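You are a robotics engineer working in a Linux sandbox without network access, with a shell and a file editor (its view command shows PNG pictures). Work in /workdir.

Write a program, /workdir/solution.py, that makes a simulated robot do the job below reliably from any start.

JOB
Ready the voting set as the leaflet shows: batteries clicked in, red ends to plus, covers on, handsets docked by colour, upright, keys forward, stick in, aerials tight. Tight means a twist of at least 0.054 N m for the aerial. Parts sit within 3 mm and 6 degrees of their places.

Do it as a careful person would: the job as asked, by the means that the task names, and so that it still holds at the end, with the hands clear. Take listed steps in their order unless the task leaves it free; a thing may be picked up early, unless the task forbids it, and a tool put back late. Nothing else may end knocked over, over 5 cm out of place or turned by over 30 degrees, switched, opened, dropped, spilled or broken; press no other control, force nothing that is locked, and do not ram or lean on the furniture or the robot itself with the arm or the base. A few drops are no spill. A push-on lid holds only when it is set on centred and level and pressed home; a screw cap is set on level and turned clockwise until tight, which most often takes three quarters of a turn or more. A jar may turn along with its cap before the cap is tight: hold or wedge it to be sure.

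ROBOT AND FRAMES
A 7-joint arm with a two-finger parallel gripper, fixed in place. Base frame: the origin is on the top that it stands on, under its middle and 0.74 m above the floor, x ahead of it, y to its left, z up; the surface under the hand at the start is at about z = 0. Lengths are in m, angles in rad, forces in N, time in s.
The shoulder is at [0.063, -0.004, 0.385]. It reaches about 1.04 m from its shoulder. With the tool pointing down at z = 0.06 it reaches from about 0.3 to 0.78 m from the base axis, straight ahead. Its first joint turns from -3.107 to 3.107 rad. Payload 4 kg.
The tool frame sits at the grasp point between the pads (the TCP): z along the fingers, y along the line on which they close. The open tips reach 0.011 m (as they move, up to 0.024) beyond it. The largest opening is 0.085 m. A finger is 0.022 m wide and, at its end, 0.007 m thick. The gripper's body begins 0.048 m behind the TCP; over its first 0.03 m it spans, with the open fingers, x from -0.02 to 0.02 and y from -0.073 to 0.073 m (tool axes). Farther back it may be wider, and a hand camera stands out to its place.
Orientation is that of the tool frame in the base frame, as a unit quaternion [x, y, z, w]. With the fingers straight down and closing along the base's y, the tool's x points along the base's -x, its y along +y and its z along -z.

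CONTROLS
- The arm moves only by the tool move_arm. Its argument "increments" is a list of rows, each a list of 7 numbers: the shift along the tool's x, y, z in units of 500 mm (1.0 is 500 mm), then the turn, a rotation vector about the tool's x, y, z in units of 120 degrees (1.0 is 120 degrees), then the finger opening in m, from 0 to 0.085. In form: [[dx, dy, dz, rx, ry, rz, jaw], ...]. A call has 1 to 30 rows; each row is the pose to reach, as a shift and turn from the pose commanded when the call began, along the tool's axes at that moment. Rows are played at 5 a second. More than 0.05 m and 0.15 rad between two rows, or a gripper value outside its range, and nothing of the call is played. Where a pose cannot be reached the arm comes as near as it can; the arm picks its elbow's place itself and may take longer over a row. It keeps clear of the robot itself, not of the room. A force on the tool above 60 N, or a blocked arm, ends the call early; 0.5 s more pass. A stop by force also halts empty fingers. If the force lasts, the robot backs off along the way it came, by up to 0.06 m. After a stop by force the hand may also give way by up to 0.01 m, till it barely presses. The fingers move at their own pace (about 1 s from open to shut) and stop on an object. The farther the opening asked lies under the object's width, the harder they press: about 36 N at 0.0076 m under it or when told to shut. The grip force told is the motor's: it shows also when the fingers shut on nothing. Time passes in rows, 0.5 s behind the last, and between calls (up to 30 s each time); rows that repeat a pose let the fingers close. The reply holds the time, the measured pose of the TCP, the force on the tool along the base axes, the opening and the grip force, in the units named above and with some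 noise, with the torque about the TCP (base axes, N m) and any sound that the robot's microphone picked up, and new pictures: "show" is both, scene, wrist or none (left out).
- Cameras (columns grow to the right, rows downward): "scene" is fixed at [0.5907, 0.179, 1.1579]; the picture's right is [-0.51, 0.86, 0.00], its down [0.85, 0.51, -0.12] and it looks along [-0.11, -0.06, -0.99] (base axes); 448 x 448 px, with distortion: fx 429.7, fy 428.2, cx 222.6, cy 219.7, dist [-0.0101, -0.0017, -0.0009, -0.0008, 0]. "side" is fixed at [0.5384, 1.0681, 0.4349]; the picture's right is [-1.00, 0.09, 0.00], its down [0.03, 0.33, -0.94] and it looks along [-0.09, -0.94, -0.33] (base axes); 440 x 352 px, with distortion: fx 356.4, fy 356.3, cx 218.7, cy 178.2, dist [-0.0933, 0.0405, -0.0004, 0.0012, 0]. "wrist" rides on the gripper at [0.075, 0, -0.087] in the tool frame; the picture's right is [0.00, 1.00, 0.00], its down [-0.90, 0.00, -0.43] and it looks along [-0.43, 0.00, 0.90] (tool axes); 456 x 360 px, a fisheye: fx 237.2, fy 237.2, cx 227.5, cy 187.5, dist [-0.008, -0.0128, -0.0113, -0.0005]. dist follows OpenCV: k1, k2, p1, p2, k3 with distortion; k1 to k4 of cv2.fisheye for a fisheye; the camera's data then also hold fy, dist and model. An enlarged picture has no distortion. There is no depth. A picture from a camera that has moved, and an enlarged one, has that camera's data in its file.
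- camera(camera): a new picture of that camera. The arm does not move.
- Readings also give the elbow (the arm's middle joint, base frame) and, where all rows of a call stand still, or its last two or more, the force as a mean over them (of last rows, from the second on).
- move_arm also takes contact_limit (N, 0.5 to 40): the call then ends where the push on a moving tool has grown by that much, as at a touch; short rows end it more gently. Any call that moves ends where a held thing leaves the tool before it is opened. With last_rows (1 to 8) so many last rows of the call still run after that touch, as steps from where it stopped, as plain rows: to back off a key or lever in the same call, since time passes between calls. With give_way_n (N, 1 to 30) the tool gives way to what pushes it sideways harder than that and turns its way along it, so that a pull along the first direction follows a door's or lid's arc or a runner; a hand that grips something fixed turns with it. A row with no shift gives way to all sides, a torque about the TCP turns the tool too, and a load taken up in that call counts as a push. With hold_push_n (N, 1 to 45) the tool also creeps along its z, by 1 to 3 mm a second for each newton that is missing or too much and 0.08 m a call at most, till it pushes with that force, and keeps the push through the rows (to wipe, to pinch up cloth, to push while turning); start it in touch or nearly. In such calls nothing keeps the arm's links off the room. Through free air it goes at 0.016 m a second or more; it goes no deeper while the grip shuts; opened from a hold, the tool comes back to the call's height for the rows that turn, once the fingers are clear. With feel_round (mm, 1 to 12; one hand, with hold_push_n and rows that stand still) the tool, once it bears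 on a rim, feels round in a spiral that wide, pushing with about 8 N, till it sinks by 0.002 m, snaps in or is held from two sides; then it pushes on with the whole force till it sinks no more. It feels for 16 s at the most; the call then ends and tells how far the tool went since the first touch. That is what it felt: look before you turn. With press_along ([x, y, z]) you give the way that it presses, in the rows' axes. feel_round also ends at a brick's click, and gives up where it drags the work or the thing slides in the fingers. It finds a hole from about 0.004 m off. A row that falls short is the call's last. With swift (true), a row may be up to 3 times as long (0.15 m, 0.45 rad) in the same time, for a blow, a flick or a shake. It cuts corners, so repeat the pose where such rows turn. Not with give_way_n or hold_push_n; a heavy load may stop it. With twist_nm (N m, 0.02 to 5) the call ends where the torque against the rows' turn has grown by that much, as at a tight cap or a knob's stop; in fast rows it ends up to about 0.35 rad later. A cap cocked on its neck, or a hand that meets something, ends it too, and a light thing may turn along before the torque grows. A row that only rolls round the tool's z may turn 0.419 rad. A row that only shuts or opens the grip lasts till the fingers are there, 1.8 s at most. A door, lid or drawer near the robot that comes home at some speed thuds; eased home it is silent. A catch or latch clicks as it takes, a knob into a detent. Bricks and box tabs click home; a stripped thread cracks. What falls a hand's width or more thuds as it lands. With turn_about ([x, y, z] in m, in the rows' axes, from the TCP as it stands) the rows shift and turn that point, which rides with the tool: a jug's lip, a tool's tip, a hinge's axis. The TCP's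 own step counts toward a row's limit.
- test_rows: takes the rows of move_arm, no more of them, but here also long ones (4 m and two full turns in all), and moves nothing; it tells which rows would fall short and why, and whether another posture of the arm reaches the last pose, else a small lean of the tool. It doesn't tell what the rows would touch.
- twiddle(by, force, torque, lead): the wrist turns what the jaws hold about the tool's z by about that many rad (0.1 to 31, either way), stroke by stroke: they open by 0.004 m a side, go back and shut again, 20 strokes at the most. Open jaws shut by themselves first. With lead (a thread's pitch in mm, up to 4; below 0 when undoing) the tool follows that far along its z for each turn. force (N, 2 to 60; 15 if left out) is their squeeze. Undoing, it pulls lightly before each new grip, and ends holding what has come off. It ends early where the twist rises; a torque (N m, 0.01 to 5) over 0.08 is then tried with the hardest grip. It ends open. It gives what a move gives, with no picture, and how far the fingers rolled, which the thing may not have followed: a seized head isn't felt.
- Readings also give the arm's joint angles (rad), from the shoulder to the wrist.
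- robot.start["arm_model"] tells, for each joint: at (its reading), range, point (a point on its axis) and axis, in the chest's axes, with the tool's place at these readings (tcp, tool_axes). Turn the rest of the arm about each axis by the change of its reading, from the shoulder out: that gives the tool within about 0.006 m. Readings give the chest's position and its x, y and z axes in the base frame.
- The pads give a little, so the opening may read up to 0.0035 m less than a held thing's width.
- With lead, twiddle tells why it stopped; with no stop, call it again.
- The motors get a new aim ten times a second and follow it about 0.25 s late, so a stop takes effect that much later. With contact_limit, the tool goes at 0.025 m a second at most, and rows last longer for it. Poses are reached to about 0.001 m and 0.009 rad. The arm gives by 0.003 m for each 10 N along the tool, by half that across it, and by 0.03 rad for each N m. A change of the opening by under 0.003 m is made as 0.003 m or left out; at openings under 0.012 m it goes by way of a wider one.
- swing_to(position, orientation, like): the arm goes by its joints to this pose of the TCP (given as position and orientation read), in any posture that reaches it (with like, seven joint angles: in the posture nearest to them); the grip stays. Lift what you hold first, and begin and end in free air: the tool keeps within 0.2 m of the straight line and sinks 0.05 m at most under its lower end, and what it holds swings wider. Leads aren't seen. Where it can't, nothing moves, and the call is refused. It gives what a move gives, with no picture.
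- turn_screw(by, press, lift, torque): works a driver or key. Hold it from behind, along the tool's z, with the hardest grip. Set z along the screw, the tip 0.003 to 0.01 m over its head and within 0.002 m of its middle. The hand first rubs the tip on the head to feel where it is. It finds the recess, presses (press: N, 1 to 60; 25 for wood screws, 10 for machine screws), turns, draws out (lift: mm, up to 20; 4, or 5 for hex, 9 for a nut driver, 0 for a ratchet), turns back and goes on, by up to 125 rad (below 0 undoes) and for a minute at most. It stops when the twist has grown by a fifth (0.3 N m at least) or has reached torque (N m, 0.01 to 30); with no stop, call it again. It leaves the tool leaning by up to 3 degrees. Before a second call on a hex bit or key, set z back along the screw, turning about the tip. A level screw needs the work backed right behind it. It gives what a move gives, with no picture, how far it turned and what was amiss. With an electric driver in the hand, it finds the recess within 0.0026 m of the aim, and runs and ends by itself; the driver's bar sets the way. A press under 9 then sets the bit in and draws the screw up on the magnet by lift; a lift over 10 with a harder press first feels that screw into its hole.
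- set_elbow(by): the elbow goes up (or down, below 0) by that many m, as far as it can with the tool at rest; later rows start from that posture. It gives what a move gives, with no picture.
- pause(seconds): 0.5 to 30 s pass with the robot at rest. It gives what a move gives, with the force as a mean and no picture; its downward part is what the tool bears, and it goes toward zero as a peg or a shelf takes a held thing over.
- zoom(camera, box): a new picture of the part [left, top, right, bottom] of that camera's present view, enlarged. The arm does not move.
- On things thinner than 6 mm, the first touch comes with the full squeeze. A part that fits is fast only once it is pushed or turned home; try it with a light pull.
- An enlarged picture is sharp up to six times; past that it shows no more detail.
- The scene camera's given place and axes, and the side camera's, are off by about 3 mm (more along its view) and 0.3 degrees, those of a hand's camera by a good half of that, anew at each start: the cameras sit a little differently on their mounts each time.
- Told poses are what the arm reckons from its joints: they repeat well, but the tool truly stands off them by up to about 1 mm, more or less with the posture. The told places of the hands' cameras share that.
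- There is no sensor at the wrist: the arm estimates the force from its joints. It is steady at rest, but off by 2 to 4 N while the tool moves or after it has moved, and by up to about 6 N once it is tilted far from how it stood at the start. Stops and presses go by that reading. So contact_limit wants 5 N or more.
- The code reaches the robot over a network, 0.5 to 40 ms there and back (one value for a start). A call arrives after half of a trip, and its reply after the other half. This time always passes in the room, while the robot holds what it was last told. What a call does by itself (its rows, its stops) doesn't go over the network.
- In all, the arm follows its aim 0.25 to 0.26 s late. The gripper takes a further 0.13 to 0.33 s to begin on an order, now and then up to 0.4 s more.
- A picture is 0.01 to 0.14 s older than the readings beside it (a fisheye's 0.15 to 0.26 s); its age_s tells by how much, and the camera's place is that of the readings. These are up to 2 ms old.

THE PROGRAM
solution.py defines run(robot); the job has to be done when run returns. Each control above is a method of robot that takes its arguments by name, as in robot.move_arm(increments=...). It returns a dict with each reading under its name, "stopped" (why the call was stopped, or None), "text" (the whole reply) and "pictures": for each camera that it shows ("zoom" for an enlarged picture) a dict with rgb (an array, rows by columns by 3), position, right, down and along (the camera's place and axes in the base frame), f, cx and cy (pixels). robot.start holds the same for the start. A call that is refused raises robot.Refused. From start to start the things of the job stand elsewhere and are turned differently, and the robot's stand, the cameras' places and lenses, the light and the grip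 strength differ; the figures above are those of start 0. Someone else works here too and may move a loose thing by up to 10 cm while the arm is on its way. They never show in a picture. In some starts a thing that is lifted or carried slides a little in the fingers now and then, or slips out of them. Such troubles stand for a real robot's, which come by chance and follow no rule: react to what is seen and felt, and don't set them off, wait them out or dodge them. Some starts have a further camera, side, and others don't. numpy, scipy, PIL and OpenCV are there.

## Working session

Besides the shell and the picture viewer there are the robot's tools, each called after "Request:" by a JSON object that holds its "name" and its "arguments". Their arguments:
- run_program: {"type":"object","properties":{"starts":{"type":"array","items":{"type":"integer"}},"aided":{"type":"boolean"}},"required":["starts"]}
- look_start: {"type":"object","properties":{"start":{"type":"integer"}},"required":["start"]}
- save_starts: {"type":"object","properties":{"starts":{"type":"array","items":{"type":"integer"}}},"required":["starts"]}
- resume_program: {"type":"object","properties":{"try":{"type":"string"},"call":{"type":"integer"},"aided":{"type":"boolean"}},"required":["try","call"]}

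Start 0 reads:
clock: 0.0
position: [0.3455, 0.2733, 0.2808]
orientation: [-0.001, 1.0, 0.0, 0.0]
force: [0.0, 0.0, 0.0]
torque: [0.0, 0.0, 0.0]
width: 0.0853
grip_force: 0.1
joint angles: [0.641, 0.358, -0.157, 1.864, 0.068, 0.925, 2.314]
elbow: [0.181, 0.0831, 0.779]
chest position: [0.0, 0.0, 0.3847]
chest axes: [[1.0, 0.0004, 0.0], [-0.0004, 1.0, 0.0], [0.0, 0.0, 1.0]]
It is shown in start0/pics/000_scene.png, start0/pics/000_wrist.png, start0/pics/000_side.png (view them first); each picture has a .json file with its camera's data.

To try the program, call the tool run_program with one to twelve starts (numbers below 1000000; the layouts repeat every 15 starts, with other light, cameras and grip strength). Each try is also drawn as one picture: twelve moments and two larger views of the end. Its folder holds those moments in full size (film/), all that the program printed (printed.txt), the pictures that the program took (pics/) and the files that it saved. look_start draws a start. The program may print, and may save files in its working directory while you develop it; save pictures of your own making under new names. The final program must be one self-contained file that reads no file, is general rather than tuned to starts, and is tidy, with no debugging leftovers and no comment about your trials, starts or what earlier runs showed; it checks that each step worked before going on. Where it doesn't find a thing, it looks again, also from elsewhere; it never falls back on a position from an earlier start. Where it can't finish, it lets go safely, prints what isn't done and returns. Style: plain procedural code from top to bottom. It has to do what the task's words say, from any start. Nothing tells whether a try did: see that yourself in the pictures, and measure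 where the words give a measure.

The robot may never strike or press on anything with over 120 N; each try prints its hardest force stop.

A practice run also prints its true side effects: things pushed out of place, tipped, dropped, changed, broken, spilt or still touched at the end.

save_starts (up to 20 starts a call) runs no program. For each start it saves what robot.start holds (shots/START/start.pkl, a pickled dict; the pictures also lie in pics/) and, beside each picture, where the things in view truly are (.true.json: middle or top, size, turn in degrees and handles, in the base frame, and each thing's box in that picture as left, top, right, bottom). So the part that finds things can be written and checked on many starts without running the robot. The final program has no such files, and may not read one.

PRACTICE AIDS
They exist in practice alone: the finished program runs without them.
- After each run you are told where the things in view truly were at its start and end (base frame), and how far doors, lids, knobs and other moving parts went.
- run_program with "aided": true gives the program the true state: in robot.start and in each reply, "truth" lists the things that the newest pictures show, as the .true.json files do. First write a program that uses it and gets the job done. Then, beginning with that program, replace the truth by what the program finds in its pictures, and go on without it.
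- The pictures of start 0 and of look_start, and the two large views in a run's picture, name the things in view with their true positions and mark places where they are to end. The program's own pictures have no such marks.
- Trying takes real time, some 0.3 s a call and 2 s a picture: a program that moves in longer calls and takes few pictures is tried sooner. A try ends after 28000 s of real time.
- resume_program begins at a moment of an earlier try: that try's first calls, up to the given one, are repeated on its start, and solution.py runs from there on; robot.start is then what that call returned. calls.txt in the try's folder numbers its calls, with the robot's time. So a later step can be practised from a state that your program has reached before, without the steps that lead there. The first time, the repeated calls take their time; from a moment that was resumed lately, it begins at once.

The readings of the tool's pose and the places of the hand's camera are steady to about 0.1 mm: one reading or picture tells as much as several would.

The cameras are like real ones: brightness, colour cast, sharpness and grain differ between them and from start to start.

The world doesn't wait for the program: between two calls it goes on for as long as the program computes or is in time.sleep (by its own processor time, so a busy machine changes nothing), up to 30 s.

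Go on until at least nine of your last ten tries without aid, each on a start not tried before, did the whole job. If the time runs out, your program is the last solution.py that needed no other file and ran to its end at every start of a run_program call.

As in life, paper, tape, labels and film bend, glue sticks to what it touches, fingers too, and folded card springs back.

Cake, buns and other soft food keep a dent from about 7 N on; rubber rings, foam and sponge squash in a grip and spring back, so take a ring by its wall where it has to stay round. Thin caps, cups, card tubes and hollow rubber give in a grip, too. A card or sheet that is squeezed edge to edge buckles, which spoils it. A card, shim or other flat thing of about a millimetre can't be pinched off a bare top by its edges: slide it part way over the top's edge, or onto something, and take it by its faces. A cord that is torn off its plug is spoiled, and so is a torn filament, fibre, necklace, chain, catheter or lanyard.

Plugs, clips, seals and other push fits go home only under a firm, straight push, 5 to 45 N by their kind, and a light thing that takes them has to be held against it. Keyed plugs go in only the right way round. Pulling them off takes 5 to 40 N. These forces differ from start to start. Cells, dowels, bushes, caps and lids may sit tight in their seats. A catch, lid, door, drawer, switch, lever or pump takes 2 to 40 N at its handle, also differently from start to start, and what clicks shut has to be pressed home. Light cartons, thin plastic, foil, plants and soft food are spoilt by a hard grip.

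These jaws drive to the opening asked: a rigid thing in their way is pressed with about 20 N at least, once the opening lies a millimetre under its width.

```bash
cd /workdir; ls -laR . | head -50; cat start0/pics/*.json | head -150; nproc; free -g; python3 -V; pip list 2>/dev/null | head -60
```

```text
.:
total 16
drwxr-xr-x  4 agent agent 4096 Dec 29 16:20 .
drwxr-xr-x 22 root  root  4096 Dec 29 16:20 ..
drwxr-xr-x  2 agent agent 4096 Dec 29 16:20 pics
drwxr-xr-x  3 agent agent 4096 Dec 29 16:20 start0

./pics:
total 8
drwxr-xr-x 2 agent agent 4096 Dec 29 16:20 .
drwxr-xr-x 4 agent agent 4096 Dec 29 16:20 ..

./start0:
total 12
drwxr-xr-x 3 agent agent 4096 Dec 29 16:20 .
drwxr-xr-x 4 agent agent 4096 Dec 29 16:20 ..
drwxr-xr-x 2 agent agent 4096 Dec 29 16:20 pics

./start0/pics:
total 812
drwxr-xr-x 2 agent agent   4096 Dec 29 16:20 .
drwxr-xr-x 3 agent agent   4096 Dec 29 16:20 ..
-rw-r--r-- 1 agent agent    274 Jan  1  1970 000_scene.json
-rw-r--r-- 1 agent agent 324373 Jan  1  1970 000_scene.png
-rw-r--r-- 1 agent agent    277 Jan  1  1970 000_side.json
-rw-r--r-- 1 agent agent 230183 Jan  1  1970 000_side.png
-rw-r--r-- 1 agent agent    269 Jan  1  1970 000_wrist.json
-rw-r--r-- 1 agent agent 249542 Jan  1  1970 000_wrist.png
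{"position": [0.5907, 0.179, 1.1579], "right": [-0.512, 0.859, 0.0], "down": [0.8525, 0.5081, -0.123], "along": [-0.1056, -0.063, -0.9924], "f": 429.7, "cx": 222.6, "cy": 219.7, "fy": 428.2, "dist": [-0.0101, -0.0017, -0.0009, -0.0008, 0], "model": "radial", "age_s": 0.094}{"position": [0.5384, 1.0681, 0.4349], "right": [-0.9958, 0.0915, 0.0], "down": [0.0303, 0.3303, -0.9434], "along": [-0.0863, -0.9394, -0.3317], "f": 356.4, "cx": 218.7, "cy": 178.2, "fy": 356.3, "dist": [-0.0933, 0.0405, -0.0004, 0.0012, 0], "model": "radial", "age_s": 0.068}{"position": [0.2706, 0.2728, 0.3674], "right": [-0.0019, 1.0, -0.0], "down": [0.9023, 0.0018, 0.431], "along": [0.431, 0.0008, -0.9023], "f": 237.2, "cx": 227.5, "cy": 187.5, "fy": 237.2, "dist": [-0.008, -0.0128, -0.0113, -0.0005], "model": "fisheye", "age_s": 0.248}2
               total        used        free      shared  buff/cache   available
Mem:               3           0           3           0           0           3
Swap:              0           0           0
Python 3.13.15
```

View /workdir/start0/pics/000_scene.png

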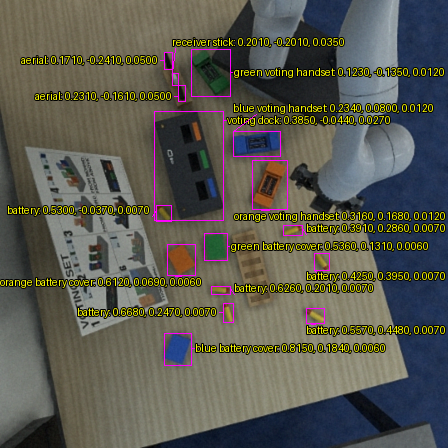

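View /workdir/start0/pics/000_wrist.png

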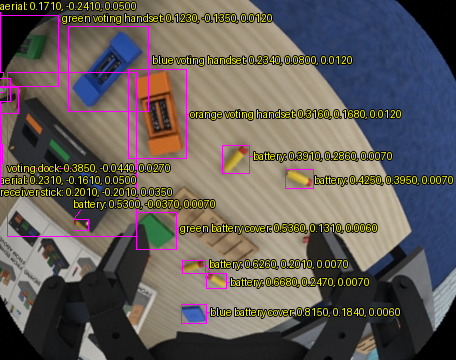

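View /workdir/start0/pics/000_side.png

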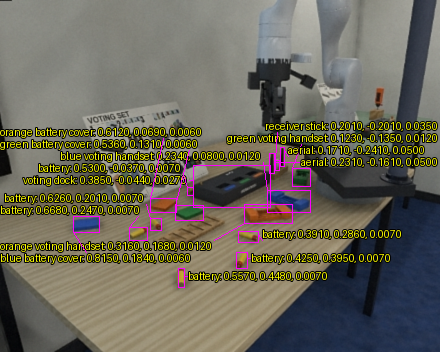

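Request:
{"name": "save_starts", "arguments": {"starts": [0,1,2,3,4,5,6,7,8,9,10,11,12,13,14]}}

```text
shots/0: start.pkl, pics/000_scene.true.json, pics/000_wrist.true.json, pics/000_side.true.json
shots/1: start.pkl, pics/000_scene.true.json, pics/000_wrist.true.json, pics/000_side.true.json
shots/2: start.pkl, pics/000_scene.true.json, pics/000_wrist.true.json, pics/000_side.true.json
shots/3: start.pkl, pics/000_scene.true.json, pics/000_wrist.true.json, pics/000_side.true.json
shots/4: start.pkl, pics/000_scene.true.json, pics/000_wrist.true.json, pics/000_side.true.json
shots/5: start.pkl, pics/000_scene.true.json, pics/000_wrist.true.json, pics/000_side.true.json
shots/6: start.pkl, pics/000_scene.true.json, pics/000_wrist.true.json, pics/000_side.true.json
shots/7: start.pkl, pics/000_scene.true.json, pics/000_wrist.true.json, pics/000_side.true.json
shots/8: start.pkl, pics/000_scene.true.json, pics/000_wrist.true.json, pics/000_side.true.json
shots/9: start.pkl, pics/000_scene.true.json, pics/000_wrist.true.json, pics/000_side.true.json
shots/10: start.pkl, pics/000_scene.true.json, pics/000_wrist.true.json, pics/000_side.true.json
shots/11: start.pkl, pics/000_scene.true.json, pics/000_wrist.true.json, pics/000_side.true.json
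shots/12: start.pkl, pics/000_scene.true.json, pics/000_wrist.true.json, pics/000_side.true.json
shots/13: start.pkl, pics/000_scene.true.json, pics/000_wrist.true.json, pics/000_side.true.json
shots/14: start.pkl, pics/000_scene.true.json, pics/000_wrist.true.json, pics/000_side.true.json
```

```bash
cd /workdir; ls -R shots/0; cat shots/0/pics/000_scene.true.json; echo; python3 -c "
import pickle
s=pickle.load(open('shots/0/start.pkl','rb'))
for k,v in s.items():
    if k=='pictures':
        for c,p in v.items(): print(c,{a:(b if a!='rgb' else b.shape) for a,b in p.items()})
    else: print(k,':',v)
"
```

```text
shots/0:
pics
start.pkl

shots/0/pics:
000_scene.json
000_scene.png
000_scene.true.json
000_side.json
000_side.png
000_side.true.json
000_wrist.json
000_wrist.png
000_wrist.true.json
{"time_s": 0.0, "things": [{"name": "voting dock", "centre": [0.385, -0.044, 0.027], "size": [0.27, 0.12, 0.053], "yaw": -134.0, "tilt": 0, "foot_top_z": [0.0, 0.053], "box": [154, 111, 223, 220]}, {"name": "blue voting handset", "centre": [0.234, 0.08, 0.012], "size": [0.124, 0.05, 0.023], "yaw": 129.0, "tilt": 0, "foot_top_z": [0.0, 0.023], "box": [233, 131, 280, 156]}, {"name": "green voting handset", "centre": [0.123, -0.135, 0.012], "size": [0.124, 0.05, 0.023], "yaw": -114.0, "tilt": 0, "foot_top_z": [0.0, 0.023], "box": [191, 49, 230, 96]}, {"name": "orange voting handset", "centre": [0.316, 0.168, 0.012], "size": [0.124, 0.05, 0.023], "yaw": 9.0, "tilt": 0, "foot_top_z": [0.0, 0.023], "box": [252, 160, 287, 209]}, {"name": "battery", "centre": [0.668, 0.247, 0.007], "size": [0.05, 0.014, 0.014], "yaw": -132.0, "tilt": 0, "foot_top_z": [0.0, 0.014], "box": [223, 303, 233, 322]}, {"name": "battery", "centre": [0.626, 0.201, 0.007], "size": [0.05, 0.014, 0.014], "yaw": 114.0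, "tilt": 0, "foot_top_z": [0.0, 0.014], "box": [211, 286, 230, 294]}, {"name": "blue battery cover", "centre": [0.815, 0.184, 0.006], "size": [0.066, 0.05, 0.011], "yaw": -168.0, "tilt": 0, "foot_top_z": [0.0, 0.011], "box": [164, 333, 191, 365]}, {"name": "battery", "centre": [0.557, 0.448, 0.007], "size": [0.05, 0.014, 0.014], "yaw": -89.0, "tilt": 0, "foot_top_z": [0.0, 0.014], "box": [306, 308, 324, 323]}, {"name": "battery", "centre": [0.425, 0.395, 0.007], "size": [0.05, 0.014, 0.014], "yaw": 67.0, "tilt": 0, "foot_top_z": [0.0, 0.014], "box": [314, 253, 329, 270]}, {"name": "green battery cover", "centre": [0.536, 0.131, 0.006], "size": [0.066, 0.05, 0.011], "yaw": -140.0, "tilt": 0, "foot_top_z": [0.0, 0.011], "box": [204, 233, 227, 260]}, {"name": "battery", "centre": [0.53, -0.037, 0.007], "size": [0.05, 0.014, 0.014], "yaw": -110.0, "tilt": 0, "foot_top_z": [0.0, 0.014], "box": [156, 205, 171, 221]}, {"name": "battery", "centre": [0.391, 0.286, 0.007], "size": [0.05, 0.014, 0.014], "yaw": 140.0, "tilt": 0, "foot_top_z": [0.0, 0.014], "box": [283, 225, 302, 235]}, {"name": "orange battery cover", "centre": [0.612, 0.069, 0.006], "size": [0.066, 0.05, 0.011], "yaw": -119.0, "tilt": 0, "foot_top_z": [0.0, 0.011], "box": [167, 244, 195, 275]}, {"name": "aerial", "centre": [0.231, -0.161, 0.05], "size": [0.014, 0.014, 0.091], "yaw": -127.0, "tilt": 0, "foot_top_z": [0.004, 0.095], "box": [178, 85, 185, 101]}, {"name": "aerial", "centre": [0.171, -0.241, 0.05], "size": [0.014, 0.014, 0.091], "yaw": -127.0, "tilt": 0, "foot_top_z": [0.004, 0.095], "box": [164, 52, 172, 69]}, {"name": "receiver stick", "centre": [0.201, -0.201, 0.035], "size": [0.019, 0.01, 0.046], "yaw": -127.0, "tilt": 0, "foot_top_z": [0.012, 0.058], "box": [172, 73, 178, 85]}]}
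stopped : None
text : clock: 0.0
position: [0.3455, 0.2733, 0.2808]
orientation: [-0.001, 1.0, 0.0, 0.0]
force: [0.0, 0.0, 0.0]
torque: [0.0, 0.0, 0.0]
width: 0.0853
grip_force: 0.1
joint angles: [0.641, 0.358, -0.157, 1.864, 0.068, 0.925, 2.314]
elbow: [0.181, 0.0831, 0.779]
chest position: [0.0, 0.0, 0.3847]
chest axes: [[1.0, 0.0004, 0.0], [-0.0004, 1.0, 0.0], [0.0, 0.0, 1.0]]
clock : 0.0
position : [0.3455, 0.2733, 0.2808]
orientation : [-0.001, 1.0, 0.0, 0.0]
force : [0.0, 0.0, 0.0]
torque : [0.0, 0.0, 0.0]
width : 0.0853
grip_force : 0.1
joint angles : [0.641, 0.358, -0.157, 1.864, 0.068, 0.925, 2.314]
elbow : [0.181, 0.0831, 0.779]
chest position : [0.0, 0.0, 0.3847]
chest axes : [[1.0, 0.0004, 0.0], [-0.0004, 1.0, 0.0], [0.0, 0.0, 1.0]]
scene {'position': array([0.5907, 0.179 , 1.1579]), 'right': array([-0.512,  0.859,  0.   ]), 'down': array([ 0.8525,  0.5081, -0.123 ]), 'along': array([-0.1056, -0.063 , -0.9924]), 'f': 429.7, 'cx': 222.6, 'cy': 219.7, 'fy': 428.2, 'dist': array([-0.0101, -0.0017, -0.0009, -0.0008,  0.    ]), 'model': 'radial', 'age_s': 0.094, 'rgb': (448, 448, 3)}
wrist {'position': array([0.2706, 0.2728, 0.3674]), 'right': array([-0.0019,  1.    , -0.    ]), 'down': array([0.9023, 0.0018, 0.431 ]), 'along': array([ 4.310e-01,  8.000e-04, -9.023e-01]), 'f': 237.2, 'cx': 227.5, 'cy': 187.5, 'fy': 237.2, 'dist': array([-0.008 , -0.0128, -0.0113, -0.0005]), 'model': 'fisheye', 'age_s': 0.248, 'rgb': (360, 456, 3)}
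side {'position': array([0.5384, 1.0681, 0.4349]), 'right': array([-0.9958,  0.0915,  0.    ]), 'down': array([ 0.0303,  0.3303, -0.9434]), 'along': array([-0.0863, -0.9394, -0.3317]), 'f': 356.4, 'cx': 218.7, 'cy': 178.2, 'fy': 356.3, 'dist': array([-0.0933,  0.0405, -0.0004,  0.0012,  0.    ]), 'model': 'radial', 'age_s': 0.068, 'rgb': (352, 440, 3)}
arm_model : {'at': [0.64036, 0.35867, -0.15673, 1.86366, 0.06807, 0.92468, 2.31413], 'range': [[-3.05433, 3.05433], [-2.19911, 2.19911], [-3.05433, 3.05433], [0.03491, 2.53073], [-3.05433, 3.05433], [-2.04204, 2.04204], [-3.05433, 3.05433]], 'point': [[0.06, 0.0, -0.1283], [0.0632, -0.0043, 0.0], [0.1262, 0.0347, 0.197], [0.1809, 0.0833, 0.3944], [0.2889, 0.2105, 0.2692], [0.3459, 0.2729, 0.2054], [0.3457, 0.2731, 0.038]], 'axis': [[0.0, 0.0, 1.0], [-0.5975, 0.8019, 0.0], [-0.2814, -0.2097, -0.9364], [-0.7074, 0.7046, 0.0548], [-0.5395, -0.5885, 0.6022], [-0.7369, 0.676, 0.0005], [0.0005, -0.0002, 1.0]], 'slides': [False, False, False, False, False, False, False], 'tcp': [0.3456, 0.2731, -0.1041], 'tool_axes': [[-1.0, -0.001, 0.0005], [-0.001, 1.0, 0.0002], [-0.0005, 0.0002, -1.0]]}
```

```bash
cd /workdir; python3 -c "
import pickle,json,numpy as np
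from PIL import Image
ims=[]
for i in range(15):
    s=pickle.load(open(f'shots/{i}/start.pkl','rb'))
    p=s['pictures']
    print(i,s['position'],s['orientation'],s['joint angles'],{k:(v['rgb'].shape,np.round(v['position'],2).tolist(),round(v['f'])) for k,v in p.items()})
    ims.append(p['scene']['rgb'])
    t=json.load(open(f'shots/{i}/pics/000_scene.true.json'))
    for th in t['things']: print('   ',th['name'],th['centre'],th['size'],th['yaw'],th['tilt'])
for k in range(0,15,6):
    M=np.zeros((896,448*3,3),np.uint8)
    for j,im in enumerate(ims[k:k+6]):
        M[(j//3)*448:(j//3)*448+im.shape[0],(j%3)*448:(j%3)*448+im.shape[1]]=im
    Image.fromarray(M).save(f'm{k}.png')
"
```

```text
0 [0.3455, 0.2733, 0.2808] [-0.001, 1.0, 0.0, 0.0] [0.641, 0.358, -0.157, 1.864, 0.068, 0.925, 2.314] {'scene': ((448, 448, 3), [0.59, 0.18, 1.16], 430), 'wrist': ((360, 456, 3), [0.27, 0.27, 0.37], 237), 'side': ((352, 440, 3), [0.54, 1.07, 0.43], 356)}
    voting dock [0.385, -0.044, 0.027] [0.27, 0.12, 0.053] -134.0 0
    blue voting handset [0.234, 0.08, 0.012] [0.124, 0.05, 0.023] 129.0 0
    green voting handset [0.123, -0.135, 0.012] [0.124, 0.05, 0.023] -114.0 0
    orange voting handset [0.316, 0.168, 0.012] [0.124, 0.05, 0.023] 9.0 0
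    battery [0.668, 0.247, 0.007] [0.05, 0.014, 0.014] -132.0 0
    battery [0.626, 0.201, 0.007] [0.05, 0.014, 0.014] 114.0 0
    blue battery cover [0.815, 0.184, 0.006] [0.066, 0.05, 0.011] -168.0 0
    battery [0.557, 0.448, 0.007] [0.05, 0.014, 0.014] -89.0 0
    battery [0.425, 0.395, 0.007] [0.05, 0.014, 0.014] 67.0 0
    green battery cover [0.536, 0.131, 0.006] [0.066, 0.05, 0.011] -140.0 0
    battery [0.53, -0.037, 0.007] [0.05, 0.014, 0.014] -110.0 0
    battery [0.391, 0.286, 0.007] [0.05, 0.014, 0.014] 140.0 0
    orange battery cover [0.612, 0.069, 0.006] [0.066, 0.05, 0.011] -119.0 0
    aerial [0.231, -0.161, 0.05] [0.014, 0.014, 0.091] -127.0 0
    aerial [0.171, -0.241, 0.05] [0.014, 0.014, 0.091] -127.0 0
    receiver stick [0.201, -0.201, 0.035] [0.019, 0.01, 0.046] -127.0 0
1 [0.4333, 0.3281, 0.3477] [-0.001, 1.0, 0.0, 0.0] [0.698, 0.492, -0.033, 1.398, 0.017, 1.251, 2.41] {'scene': ((448, 448, 3), [0.55, -0.05, 1.11], 420), 'wrist': ((360, 456, 3), [0.36, 0.33, 0.43], 237), 'side': ((352, 440, 3), [0.43, 1.27, 0.62], 426)}
    voting dock [0.399, -0.06, 0.027] [0.27, 0.12, 0.053] -134.0 0
    blue voting handset [0.269, -0.001, 0.012] [0.124, 0.05, 0.023] -154.0 0
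    green voting handset [0.153, -0.148, 0.012] [0.124, 0.05, 0.023] -149.0 0
    orange voting handset [0.387, 0.119, 0.012] [0.124, 0.05, 0.023] -135.0 0
    battery [0.555, 0.467, 0.007] [0.05, 0.014, 0.014] -142.0 0
    battery [0.454, 0.382, 0.007] [0.05, 0.014, 0.014] -83.0 0
    blue battery cover [0.749, 0.225, 0.006] [0.066, 0.05, 0.011] -170.0 0
    battery [0.314, 0.141, 0.007] [0.05, 0.014, 0.014] -59.0 0
    battery [0.678, 0.363, 0.007] [0.05, 0.014, 0.014] -31.0 0
    green battery cover [0.609, 0.044, 0.006] [0.066, 0.05, 0.011] -156.0 0
    battery [0.696, -0.046, 0.007] [0.05, 0.014, 0.014] -13.0 0
    battery [0.21, 0.076, 0.007] [0.05, 0.014, 0.014] -137.0 0
    orange battery cover [0.71, 0.122, 0.006] [0.066, 0.05, 0.011] -117.0 0
    aerial [0.254, -0.221, 0.05] [0.014, 0.014, 0.091] -128.0 0
    aerial [0.192, -0.3, 0.05] [0.014, 0.014, 0.091] -128.0 0
    receiver stick [0.223, -0.26, 0.035] [0.019, 0.01, 0.046] -128.0 0
2 [0.5073, -0.1957, 0.2965] [-0.001, 1.0, 0.0, 0.001] [0.005, 0.576, 0.675, 1.548, -0.382, 1.152, -2.393] {'scene': ((448, 448, 3), [0.29, 0.25, 1.09], 489), 'wrist': ((360, 456, 3), [0.43, -0.2, 0.38], 237), 'side': ((352, 440, 3), [0.78, 1.37, 0.56], 426)}
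    voting dock [0.488, 0.038, 0.027] [0.27, 0.12, 0.053] 28.0 0
    blue voting handset [0.361, 0.137, 0.012] [0.124, 0.05, 0.023] -139.0 0
    green voting handset [0.216, 0.164, 0.012] [0.124, 0.05, 0.023] -106.0 0
    orange voting handset [0.472, 0.241, 0.012] [0.124, 0.05, 0.023] -141.0 0
    battery [0.465, 0.362, 0.007] [0.05, 0.014, 0.014] -128.0 0
    battery [0.874, 0.329, 0.007] [0.05, 0.014, 0.014] -164.0 0
    blue battery cover [0.65, 0.304, 0.006] [0.066, 0.05, 0.011] 24.0 0
    battery [0.601, 0.499, 0.007] [0.05, 0.014, 0.014] -92.0 0
    battery [0.665, 0.144, 0.007] [0.05, 0.014, 0.014] -131.0 0
    green battery cover [0.599, 0.212, 0.006] [0.066, 0.05, 0.011] -66.0 0
    battery [0.345, 0.359, 0.007] [0.05, 0.014, 0.014] 101.0 0
    battery [0.29, 0.256, 0.007] [0.05, 0.014, 0.014] 75.0 0
    orange battery cover [0.788, 0.218, 0.006] [0.066, 0.05, 0.011] -139.0 0
    aerial [0.4, -0.14, 0.05] [0.014, 0.014, 0.091] -154.0 0
    aerial [0.311, -0.184, 0.05] [0.014, 0.014, 0.091] -154.0 0
    receiver stick [0.356, -0.162, 0.035] [0.019, 0.01, 0.046] -154.0 0
3 [0.4615, 0.287, 0.3636] [0.0, 1.0, 0.0, 0.0] [0.518, 0.48, -0.159, 1.374, 0.077, 1.295, 2.461] {'scene': ((448, 448, 3), [0.74, -0.14, 1.41], 561), 'wrist': ((360, 456, 3), [0.39, 0.29, 0.45], 237), 'side': ((352, 440, 3), [0.83, 0.93, 0.32], 378)}
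    voting dock [0.46, -0.028, 0.027] [0.27, 0.12, 0.053] 35.0 0
    blue voting handset [0.286, 0.04, 0.012] [0.124, 0.05, 0.023] -74.0 0
    green voting handset [0.183, -0.053, 0.012] [0.124, 0.05, 0.023] -132.0 0
    orange voting handset [0.386, 0.138, 0.012] [0.124, 0.05, 0.023] -62.0 0
    battery [0.602, 0.069, 0.007] [0.05, 0.014, 0.014] -54.0 0
    battery [0.455, 0.403, 0.007] [0.05, 0.014, 0.014] 177.0 0
    blue battery cover [0.784, 0.194, 0.006] [0.066, 0.05, 0.011] 87.0 0
    battery [0.35, 0.273, 0.007] [0.05, 0.014, 0.014] -50.0 0
    battery [0.547, 0.393, 0.007] [0.05, 0.014, 0.014] -178.0 0
    green battery cover [0.562, 0.154, 0.006] [0.066, 0.05, 0.011] -116.0 0
    battery [0.428, 0.283, 0.007] [0.05, 0.014, 0.014] -141.0 0
    battery [0.679, 0.175, 0.007] [0.05, 0.014, 0.014] -170.0 0
    orange battery cover [0.734, 0.29, 0.006] [0.066, 0.05, 0.011] 79.0 0
    aerial [0.238, -0.186, 0.05] [0.014, 0.014, 0.091] -124.0 0
    aerial [0.183, -0.269, 0.05] [0.014, 0.014, 0.091] -124.0 0
    receiver stick [0.211, -0.228, 0.035] [0.019, 0.01, 0.046] -124.0 0
4 [0.4084, 0.1246, 0.2915] [0.002, 1.0, 0.002, 0.001] [-0.297, 0.412, -0.853, 1.908, 0.368, 0.984, 2.417] {'scene': ((448, 448, 3), [0.48, -0.49, 1.04], 463), 'wrist': ((360, 456, 3), [0.33, 0.12, 0.38], 237), 'side': ((352, 440, 3), [0.54, -1.31, 0.69], 426)}
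    voting dock [0.67, -0.14, 0.027] [0.27, 0.12, 0.053] 134.0 0
    blue voting handset [0.638, -0.263, 0.012] [0.124, 0.05, 0.023] -44.0 0
    green voting handset [0.544, -0.407, 0.012] [0.124, 0.05, 0.023] -73.0 0
    orange voting handset [0.475, -0.172, 0.012] [0.124, 0.05, 0.023] 84.0 0
    battery [0.289, -0.13, 0.007] [0.05, 0.014, 0.014] -24.0 0
    battery [0.364, 0.082, 0.007] [0.05, 0.014, 0.014] -159.0 0
    blue battery cover [0.313, 0.182, 0.006] [0.066, 0.05, 0.011] -68.0 0
    battery [0.366, -0.305, 0.007] [0.05, 0.014, 0.014] 141.0 0
    battery [0.195, -0.189, 0.007] [0.05, 0.014, 0.014] 106.0 0
    green battery cover [0.481, 0.056, 0.006] [0.066, 0.05, 0.011] 74.0 0
    battery [0.507, -0.039, 0.007] [0.05, 0.014, 0.014] 106.0 0
    battery [0.387, 0.22, 0.007] [0.05, 0.014, 0.014] -104.0 0
    orange battery cover [0.477, 0.197, 0.006] [0.066, 0.05, 0.011] -14.0 0
    aerial [0.746, -0.32, 0.05] [0.014, 0.014, 0.091] -45.0 0
    aerial [0.817, -0.39, 0.05] [0.014, 0.014, 0.091] -45.0 0
    receiver stick [0.781, -0.355, 0.035] [0.019, 0.01, 0.046] -45.0 0
5 [0.4833, -0.0103, 0.3405] [0.0, 1.0, 0.001, 0.0] [-0.785, 0.661, -1.274, 1.644, 0.649, 1.332, 2.548] {'scene': ((448, 448, 3), [0.36, -0.4, 1.07], 440), 'wrist': ((360, 456, 3), [0.41, -0.01, 0.43], 237), 'side': ((352, 440, 3), [0.69, -1.04, 0.34], 421)}
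    voting dock [0.66, -0.171, 0.027] [0.27, 0.12, 0.053] -52.0 0
    blue voting handset [0.559, -0.303, 0.012] [0.124, 0.05, 0.023] 132.0 0
    green voting handset [0.667, -0.401, 0.012] [0.124, 0.05, 0.023] -47.0 0
    orange voting handset [0.456, -0.187, 0.012] [0.124, 0.05, 0.023] -45.0 0
    battery [0.29, 0.225, 0.007] [0.05, 0.014, 0.014] -123.0 0
    battery [0.453, 0.176, 0.007] [0.05, 0.014, 0.014] -18.0 0
    blue battery cover [0.304, 0.128, 0.006] [0.066, 0.05, 0.011] 80.0 0
    battery [0.51, 0.042, 0.007] [0.05, 0.014, 0.014] -25.0 0
    battery [0.272, -0.124, 0.007] [0.05, 0.014, 0.014] -131.0 0
    green battery cover [0.483, -0.038, 0.006] [0.066, 0.05, 0.011] -106.0 0
    battery [0.354, -0.204, 0.007] [0.05, 0.014, 0.014] -127.0 0
    battery [0.48, -0.325, 0.007] [0.05, 0.014, 0.014] 50.0 0
    orange battery cover [0.409, 0.091, 0.006] [0.066, 0.05, 0.011] -43.0 0
    aerial [0.72, -0.36, 0.05] [0.014, 0.014, 0.091] -41.0 0
    aerial [0.796, -0.426, 0.05] [0.014, 0.014, 0.091] -41.0 0
    receiver stick [0.758, -0.393, 0.035] [0.019, 0.01, 0.046] -41.0 0
6 [0.3801, 0.3887, 0.2987] [0.0, 1.0, 0.0, 0.0] [0.756, 0.562, -0.199, 1.461, 0.117, 1.129, 2.166] {'scene': ((448, 448, 3), [0.53, 0.16, 1.07], 412), 'wrist': ((360, 456, 3), [0.3, 0.39, 0.39], 237), 'side': ((352, 440, 3), [0.9, 0.96, 0.32], 391)}
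    voting dock [0.483, 0.014, 0.027] [0.27, 0.12, 0.053] -134.0 0
    blue voting handset [0.355, 0.058, 0.012] [0.124, 0.05, 0.023] -143.0 0
    green voting handset [0.233, 0.104, 0.012] [0.124, 0.05, 0.023] -108.0 0
    orange voting handset [0.449, 0.195, 0.012] [0.124, 0.05, 0.023] -129.0 0
    battery [0.693, 0.502, 0.007] [0.05, 0.014, 0.014] 173.0 0
    battery [0.67, 0.267, 0.007] [0.05, 0.014, 0.014] 67.0 0
    blue battery cover [0.789, 0.3, 0.006] [0.066, 0.05, 0.011] -66.0 0
    battery [0.336, 0.212, 0.007] [0.05, 0.014, 0.014] -155.0 0
    battery [0.725, 0.09, 0.007] [0.05, 0.014, 0.014] 142.0 0
    green battery cover [0.607, 0.185, 0.006] [0.066, 0.05, 0.011] 101.0 0
    battery [0.396, 0.386, 0.007] [0.05, 0.014, 0.014] -93.0 0
    battery [0.5, 0.347, 0.007] [0.05, 0.014, 0.014] 174.0 0
    orange battery cover [0.744, 0.168, 0.006] [0.066, 0.05, 0.011] 45.0 0
    aerial [0.314, -0.065, 0.05] [0.014, 0.014, 0.091] -128.0 0
    aerial [0.253, -0.144, 0.05] [0.014, 0.014, 0.091] -128.0 0
    receiver stick [0.283, -0.104, 0.035] [0.019, 0.01, 0.046] -128.0 0
7 [0.2755, 0.3747, 0.3053] [0.0, 1.0, 0.001, 0.0] [0.976, 0.396, -0.098, 1.707, 0.044, 1.04, 2.054] {'scene': ((448, 448, 3), [0.37, 0.51, 1.14], 457), 'wrist': ((360, 456, 3), [0.2, 0.37, 0.39], 237), 'side': ((352, 440, 3), [0.5, 1.18, 0.55], 373)}
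    voting dock [0.475, 0.073, 0.027] [0.27, 0.12, 0.053] -151.0 0
    blue voting handset [0.336, 0.133, 0.012] [0.124, 0.05, 0.023] -140.0 0
    green voting handset [0.258, 0.171, 0.012] [0.124, 0.05, 0.023] -142.0 0
    orange voting handset [0.374, 0.389, 0.012] [0.124, 0.05, 0.023] -32.0 0
    battery [0.587, 0.506, 0.007] [0.05, 0.014, 0.014] -13.0 0
    battery [0.446, 0.229, 0.007] [0.05, 0.014, 0.014] 19.0 0
    blue battery cover [0.815, 0.375, 0.006] [0.066, 0.05, 0.011] -161.0 0
    battery [0.678, 0.348, 0.007] [0.05, 0.014, 0.014] 30.0 0
    battery [0.494, 0.281, 0.007] [0.05, 0.014, 0.014] 14.0 0
    green battery cover [0.621, 0.261, 0.006] [0.066, 0.05, 0.011] -120.0 0
    battery [0.746, 0.429, 0.007] [0.05, 0.014, 0.014] 141.0 0
    battery [0.479, 0.437, 0.007] [0.05, 0.014, 0.014] 8.0 0
    orange battery cover [0.743, 0.247, 0.006] [0.066, 0.05, 0.011] 160.0 0
    aerial [0.289, -0.09, 0.05] [0.014, 0.014, 0.091] -119.0 0
    aerial [0.241, -0.177, 0.05] [0.014, 0.014, 0.091] -119.0 0
    receiver stick [0.265, -0.133, 0.035] [0.019, 0.01, 0.046] -119.0 0
8 [0.4735, -0.2665, 0.3623] [0.0, 1.0, 0.0, -0.001] [-0.307, 0.483, 0.429, 1.398, -0.201, 1.304, -2.396] {'scene': ((448, 448, 3), [0.24, 0.21, 1.12], 474), 'wrist': ((360, 456, 3), [0.4, -0.27, 0.45], 237), 'side': ((352, 440, 3), [0.8, 0.97, 0.46], 377)}
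    voting dock [0.532, -0.01, 0.027] [0.27, 0.12, 0.053] -136.0 0
    blue voting handset [0.324, 0.155, 0.012] [0.124, 0.05, 0.023] -116.0 0
    green voting handset [0.2, 0.052, 0.012] [0.124, 0.05, 0.023] -125.0 0
    orange voting handset [0.452, 0.229, 0.012] [0.124, 0.05, 0.023] -25.0 0
    battery [0.586, 0.42, 0.007] [0.05, 0.014, 0.014] 54.0 0
    battery [0.644, 0.258, 0.007] [0.05, 0.014, 0.014] 21.0 0
    blue battery cover [0.826, 0.295, 0.006] [0.066, 0.05, 0.011] 168.0 0
    battery [0.492, 0.409, 0.007] [0.05, 0.014, 0.014] 36.0 0
    battery [0.54, 0.369, 0.007] [0.05, 0.014, 0.014] 82.0 0
    green battery cover [0.599, 0.189, 0.006] [0.066, 0.05, 0.011] -137.0 0
    battery [0.481, 0.32, 0.007] [0.05, 0.014, 0.014] -30.0 0
    battery [0.717, 0.296, 0.007] [0.05, 0.014, 0.014] 56.0 0
    orange battery cover [0.711, 0.134, 0.006] [0.066, 0.05, 0.011] -86.0 0
    aerial [0.343, -0.21, 0.05] [0.014, 0.014, 0.091] -155.0 0
    aerial [0.253, -0.253, 0.05] [0.014, 0.014, 0.091] -155.0 0
    receiver stick [0.298, -0.232, 0.035] [0.019, 0.01, 0.046] -155.0 0
9 [0.49, -0.2003, 0.3306] [-0.003, 1.0, 0.001, 0.0] [-0.068, 0.489, 0.574, 1.531, -0.278, 1.204, -2.447] {'scene': ((448, 448, 3), [0.41, 0.38, 1.14], 482), 'wrist': ((360, 456, 3), [0.41, -0.2, 0.42], 237), 'side': ((352, 440, 3), [0.35, 1.11, 0.34], 358)}
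    voting dock [0.47, -0.031, 0.027] [0.27, 0.12, 0.053] -118.0 0
    blue voting handset [0.297, 0.038, 0.012] [0.124, 0.05, 0.023] -120.0 0
    green voting handset [0.201, -0.152, 0.012] [0.124, 0.05, 0.023] -144.0 0
    orange voting handset [0.33, 0.202, 0.012] [0.124, 0.05, 0.023] -137.0 0
    battery [0.401, 0.136, 0.007] [0.05, 0.014, 0.014] -171.0 0
    battery [0.872, 0.236, 0.007] [0.05, 0.014, 0.014] 99.0 0
    blue battery cover [0.686, 0.424, 0.006] [0.066, 0.05, 0.011] -41.0 0
    battery [0.69, 0.152, 0.007] [0.05, 0.014, 0.014] -50.0 0
    battery [0.689, 0.054, 0.007] [0.05, 0.014, 0.014] 169.0 0
    green battery cover [0.6, 0.122, 0.006] [0.066, 0.05, 0.011] -132.0 0
    battery [0.758, 0.165, 0.007] [0.05, 0.014, 0.014] -34.0 0
    battery [0.444, 0.336, 0.007] [0.05, 0.014, 0.014] 85.0 0
    orange battery cover [0.697, 0.234, 0.006] [0.066, 0.05, 0.011] -142.0 0
    aerial [0.344, -0.232, 0.05] [0.014, 0.014, 0.091] -165.0 0
    aerial [0.247, -0.257, 0.05] [0.014, 0.014, 0.091] -165.0 0
    receiver stick [0.296, -0.244, 0.035] [0.019, 0.01, 0.046] -165.0 0
10 [0.5027, -0.0296, 0.2939] [0.0, 1.0, 0.0, -0.001] [0.55, 0.557, 0.948, 1.71, -0.494, 1.134, -2.599] {'scene': ((448, 448, 3), [0.75, 0.04, 1.4], 599), 'wrist': ((360, 456, 3), [0.43, -0.03, 0.38], 237), 'side': ((352, 440, 3), [0.5, 0.95, 0.41], 372)}
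    voting dock [0.38, -0.117, 0.027] [0.27, 0.12, 0.053] -116.0 0
    blue voting handset [0.229, 0.023, 0.012] [0.124, 0.05, 0.023] -22.0 0
    green voting handset [0.099, -0.201, 0.012] [0.124, 0.05, 0.023] -114.0 0
    orange voting handset [0.293, 0.122, 0.012] [0.124, 0.05, 0.023] 108.0 0
    battery [0.422, 0.089, 0.007] [0.05, 0.014, 0.014] -31.0 0
    battery [0.397, 0.37, 0.007] [0.05, 0.014, 0.014] -179.0 0
    blue battery cover [0.69, 0.236, 0.006] [0.066, 0.05, 0.011] -137.0 0
    battery [0.413, 0.27, 0.007] [0.05, 0.014, 0.014] 168.0 0
    battery [0.566, 0.385, 0.007] [0.05, 0.014, 0.014] -23.0 0
    green battery cover [0.509, 0.067, 0.006] [0.066, 0.05, 0.011] -149.0 0
    battery [0.609, 0.037, 0.007] [0.05, 0.014, 0.014] -48.0 0
    battery [0.603, 0.159, 0.007] [0.05, 0.014, 0.014] 162.0 0
    orange battery cover [0.7, 0.109, 0.006] [0.066, 0.05, 0.011] 161.0 0
    aerial [0.25, -0.304, 0.05] [0.014, 0.014, 0.091] -129.0 0
    aerial [0.187, -0.382, 0.05] [0.014, 0.014, 0.091] -129.0 0
    receiver stick [0.219, -0.343, 0.035] [0.019, 0.01, 0.046] -129.0 0
11 [0.521, -0.1556, 0.3152] [-0.001, 1.0, 0.0, 0.001] [0.133, 0.565, 0.749, 1.522, -0.401, 1.21, -2.463] {'scene': ((448, 448, 3), [0.46, 0.48, 1.07], 484), 'wrist': ((360, 456, 3), [0.45, -0.16, 0.4], 237), 'side': ((352, 440, 3), [0.74, 1.76, 0.76], 426)}
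    voting dock [0.513, 0.015, 0.027] [0.27, 0.12, 0.053] -144.0 0
    blue voting handset [0.341, 0.106, 0.012] [0.124, 0.05, 0.023] 122.0 0
    green voting handset [0.229, -0.002, 0.012] [0.124, 0.05, 0.023] -124.0 0
    orange voting handset [0.391, 0.317, 0.012] [0.124, 0.05, 0.023] -71.0 0
    battery [0.466, 0.229, 0.007] [0.05, 0.014, 0.014] 37.0 0
    battery [0.482, 0.176, 0.007] [0.05, 0.014, 0.014] -102.0 0
    blue battery cover [0.782, 0.361, 0.006] [0.066, 0.05, 0.011] 90.0 0
    battery [0.752, 0.174, 0.007] [0.05, 0.014, 0.014] 28.0 0
    battery [0.565, 0.459, 0.007] [0.05, 0.014, 0.014] 34.0 0
    green battery cover [0.616, 0.196, 0.006] [0.066, 0.05, 0.011] -45.0 0
    battery [0.805, 0.15, 0.007] [0.05, 0.014, 0.014] 35.0 0
    battery [0.513, 0.35, 0.007] [0.05, 0.014, 0.014] 136.0 0
    orange battery cover [0.695, 0.244, 0.006] [0.066, 0.05, 0.011] -114.0 0
    aerial [0.364, -0.109, 0.05] [0.014, 0.014, 0.091] -103.0 0
    aerial [0.342, -0.206, 0.05] [0.014, 0.014, 0.091] -103.0 0
    receiver stick [0.353, -0.157, 0.035] [0.019, 0.01, 0.046] -103.0 0
12 [0.4869, 0.2276, 0.2926] [0.0, 1.0, 0.001, 0.001] [0.175, 0.569, -0.496, 1.539, 0.29, 1.107, 2.407] {'scene': ((448, 448, 3), [0.54, 0.54, 1.06], 483), 'wrist': ((360, 456, 3), [0.41, 0.23, 0.38], 237), 'side': ((352, 440, 3), [1.12, 1.67, 0.63], 426)}
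    voting dock [0.443, -0.006, 0.027] [0.27, 0.12, 0.053] -135.0 0
    blue voting handset [0.349, 0.077, 0.012] [0.124, 0.05, 0.023] -138.0 0
    green voting handset [0.195, 0.046, 0.012] [0.124, 0.05, 0.023] -147.0 0
    orange voting handset [0.399, 0.28, 0.012] [0.124, 0.05, 0.023] -165.0 0
    battery [0.667, 0.077, 0.007] [0.05, 0.014, 0.014] -30.0 0
    battery [0.582, 0.458, 0.007] [0.05, 0.014, 0.014] 46.0 0
    blue battery cover [0.777, 0.407, 0.006] [0.066, 0.05, 0.011] -102.0 0
    battery [0.836, 0.181, 0.007] [0.05, 0.014, 0.014] 166.0 0
    battery [0.609, 0.241, 0.007] [0.05, 0.014, 0.014] 46.0 0
    green battery cover [0.607, 0.153, 0.006] [0.066, 0.05, 0.011] -110.0 0
    battery [0.478, 0.2, 0.007] [0.05, 0.014, 0.014] 0.0 0
    battery [0.42, 0.156, 0.007] [0.05, 0.014, 0.014] 16.0 0
    orange battery cover [0.715, 0.189, 0.006] [0.066, 0.05, 0.011] -111.0 0
    aerial [0.324, -0.181, 0.05] [0.014, 0.014, 0.091] -152.0 0
    aerial [0.235, -0.228, 0.05] [0.014, 0.014, 0.091] -152.0 0
    receiver stick [0.28, -0.204, 0.035] [0.019, 0.01, 0.046] -152.0 0
13 [0.4893, -0.2363, 0.3386] [-0.001, 1.0, 0.0, 0.0] [-0.229, 0.499, 0.442, 1.456, -0.218, 1.236, -2.447] {'scene': ((448, 448, 3), [0.14, 0.29, 1.07], 437), 'wrist': ((360, 456, 3), [0.41, -0.24, 0.42], 237), 'side': ((352, 440, 3), [0.68, 1.36, 0.58], 426)}
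    voting dock [0.399, -0.008, 0.027] [0.27, 0.12, 0.053] -150.0 0
    blue voting handset [0.31, 0.113, 0.012] [0.124, 0.05, 0.023] -133.0 0
    green voting handset [0.17, 0.138, 0.012] [0.124, 0.05, 0.023] -168.0 0
    orange voting handset [0.344, 0.262, 0.012] [0.124, 0.05, 0.023] -124.0 0
    battery [0.792, 0.236, 0.007] [0.05, 0.014, 0.014] 143.0 0
    battery [0.29, 0.378, 0.007] [0.05, 0.014, 0.014] -164.0 0
    blue battery cover [0.686, 0.462, 0.006] [0.066, 0.05, 0.011] 157.0 0
    battery [0.478, 0.426, 0.007] [0.05, 0.014, 0.014] -88.0 0
    battery [0.699, 0.091, 0.007] [0.05, 0.014, 0.014] -159.0 0
    green battery cover [0.535, 0.182, 0.006] [0.066, 0.05, 0.011] -94.0 0
    battery [0.723, 0.17, 0.007] [0.05, 0.014, 0.014] 41.0 0
    battery [0.263, 0.182, 0.007] [0.05, 0.014, 0.014] 150.0 0
    orange battery cover [0.621, 0.126, 0.006] [0.066, 0.05, 0.011] -150.0 0
    aerial [0.27, -0.168, 0.05] [0.014, 0.014, 0.091] -165.0 0
    aerial [0.173, -0.194, 0.05] [0.014, 0.014, 0.091] -165.0 0
    receiver stick [0.221, -0.181, 0.035] [0.019, 0.01, 0.046] -165.0 0
14 [0.5152, 0.0969, 0.3607] [0.0, 1.0, 0.0, 0.0] [-0.325, 0.555, -0.878, 1.466, 0.431, 1.323, 2.557] {'scene': ((448, 448, 3), [0.2, 0.32, 1.16], 497), 'wrist': ((360, 456, 3), [0.44, 0.1, 0.45], 237), 'side': ((352, 440, 3), [0.39, 1.05, 0.59], 371)}
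    voting dock [0.384, -0.076, 0.027] [0.27, 0.12, 0.053] -134.0 0
    blue voting handset [0.21, 0.012, 0.012] [0.124, 0.05, 0.023] 124.0 0
    green voting handset [0.129, -0.153, 0.012] [0.124, 0.05, 0.023] -111.0 0
    orange voting handset [0.326, 0.178, 0.012] [0.124, 0.05, 0.023] -55.0 0
    battery [0.656, 0.323, 0.007] [0.05, 0.014, 0.014] -11.0 0
    battery [0.69, 0.022, 0.007] [0.05, 0.014, 0.014] -74.0 0
    blue battery cover [0.838, 0.203, 0.006] [0.066, 0.05, 0.011] -168.0 0
    battery [0.419, 0.372, 0.007] [0.05, 0.014, 0.014] 34.0 0
    battery [0.533, 0.021, 0.007] [0.05, 0.014, 0.014] -54.0 0
    green battery cover [0.606, 0.073, 0.006] [0.066, 0.05, 0.011] -145.0 0
    battery [0.502, 0.359, 0.007] [0.05, 0.014, 0.014] -161.0 0
    battery [0.489, 0.442, 0.007] [0.05, 0.014, 0.014] 12.0 0
    orange battery cover [0.64, 0.199, 0.006] [0.066, 0.05, 0.011] -68.0 0
    aerial [0.291, -0.25, 0.05] [0.014, 0.014, 0.091] -169.0 0
    aerial [0.193, -0.27, 0.05] [0.014, 0.014, 0.091] -169.0 0
    receiver stick [0.242, -0.26, 0.035] [0.019, 0.01, 0.046] -169.0 0
```

View /workdir/m0.png

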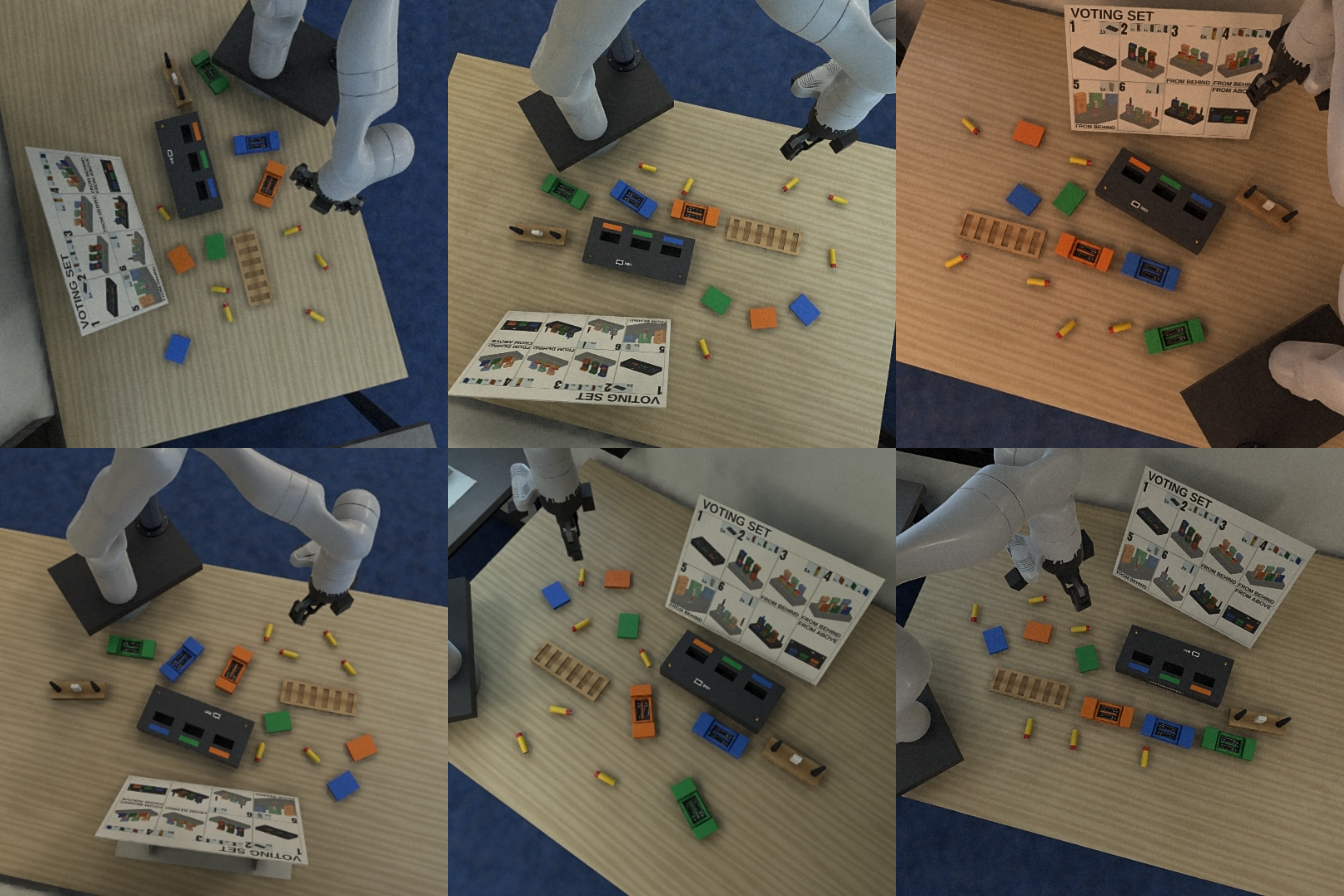

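View /workdir/m6.png

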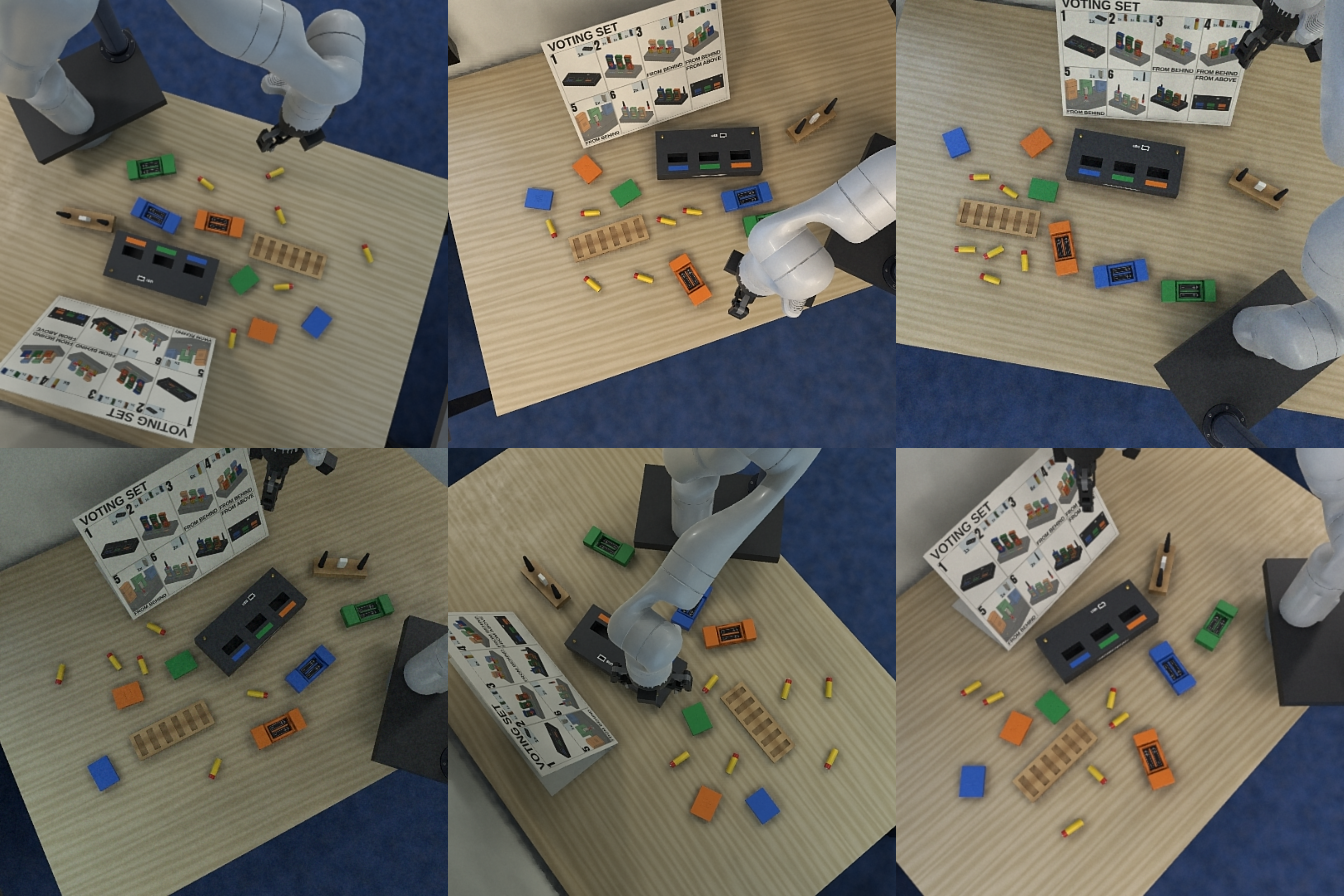

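```bash
cd /workdir; cat > solution.py <<'EOF'
import numpy as np
def run(robot):
    r = robot.zoom(camera="scene", box=[165, 0, 395, 150])
    print(r["text"]); print({k:(v if k!='rgb' else v.shape) for k,v in r["pictures"]["zoom"].items()})
    for box in ([170,15,285,85],[275,15,390,85],[170,72,285,142],[265,72,380,142],[190,140,340,260],[330,175,410,240],[150,225,290,300],[50,110,200,270]):
        r = robot.zoom(camera="scene", box=box)
        print({k:(v if k!='rgb' else v.shape) for k,v in r["pictures"]["zoom"].items()}, r.get("clock"))
    print(dir(robot))
EOF
```

```text
(no output)
```

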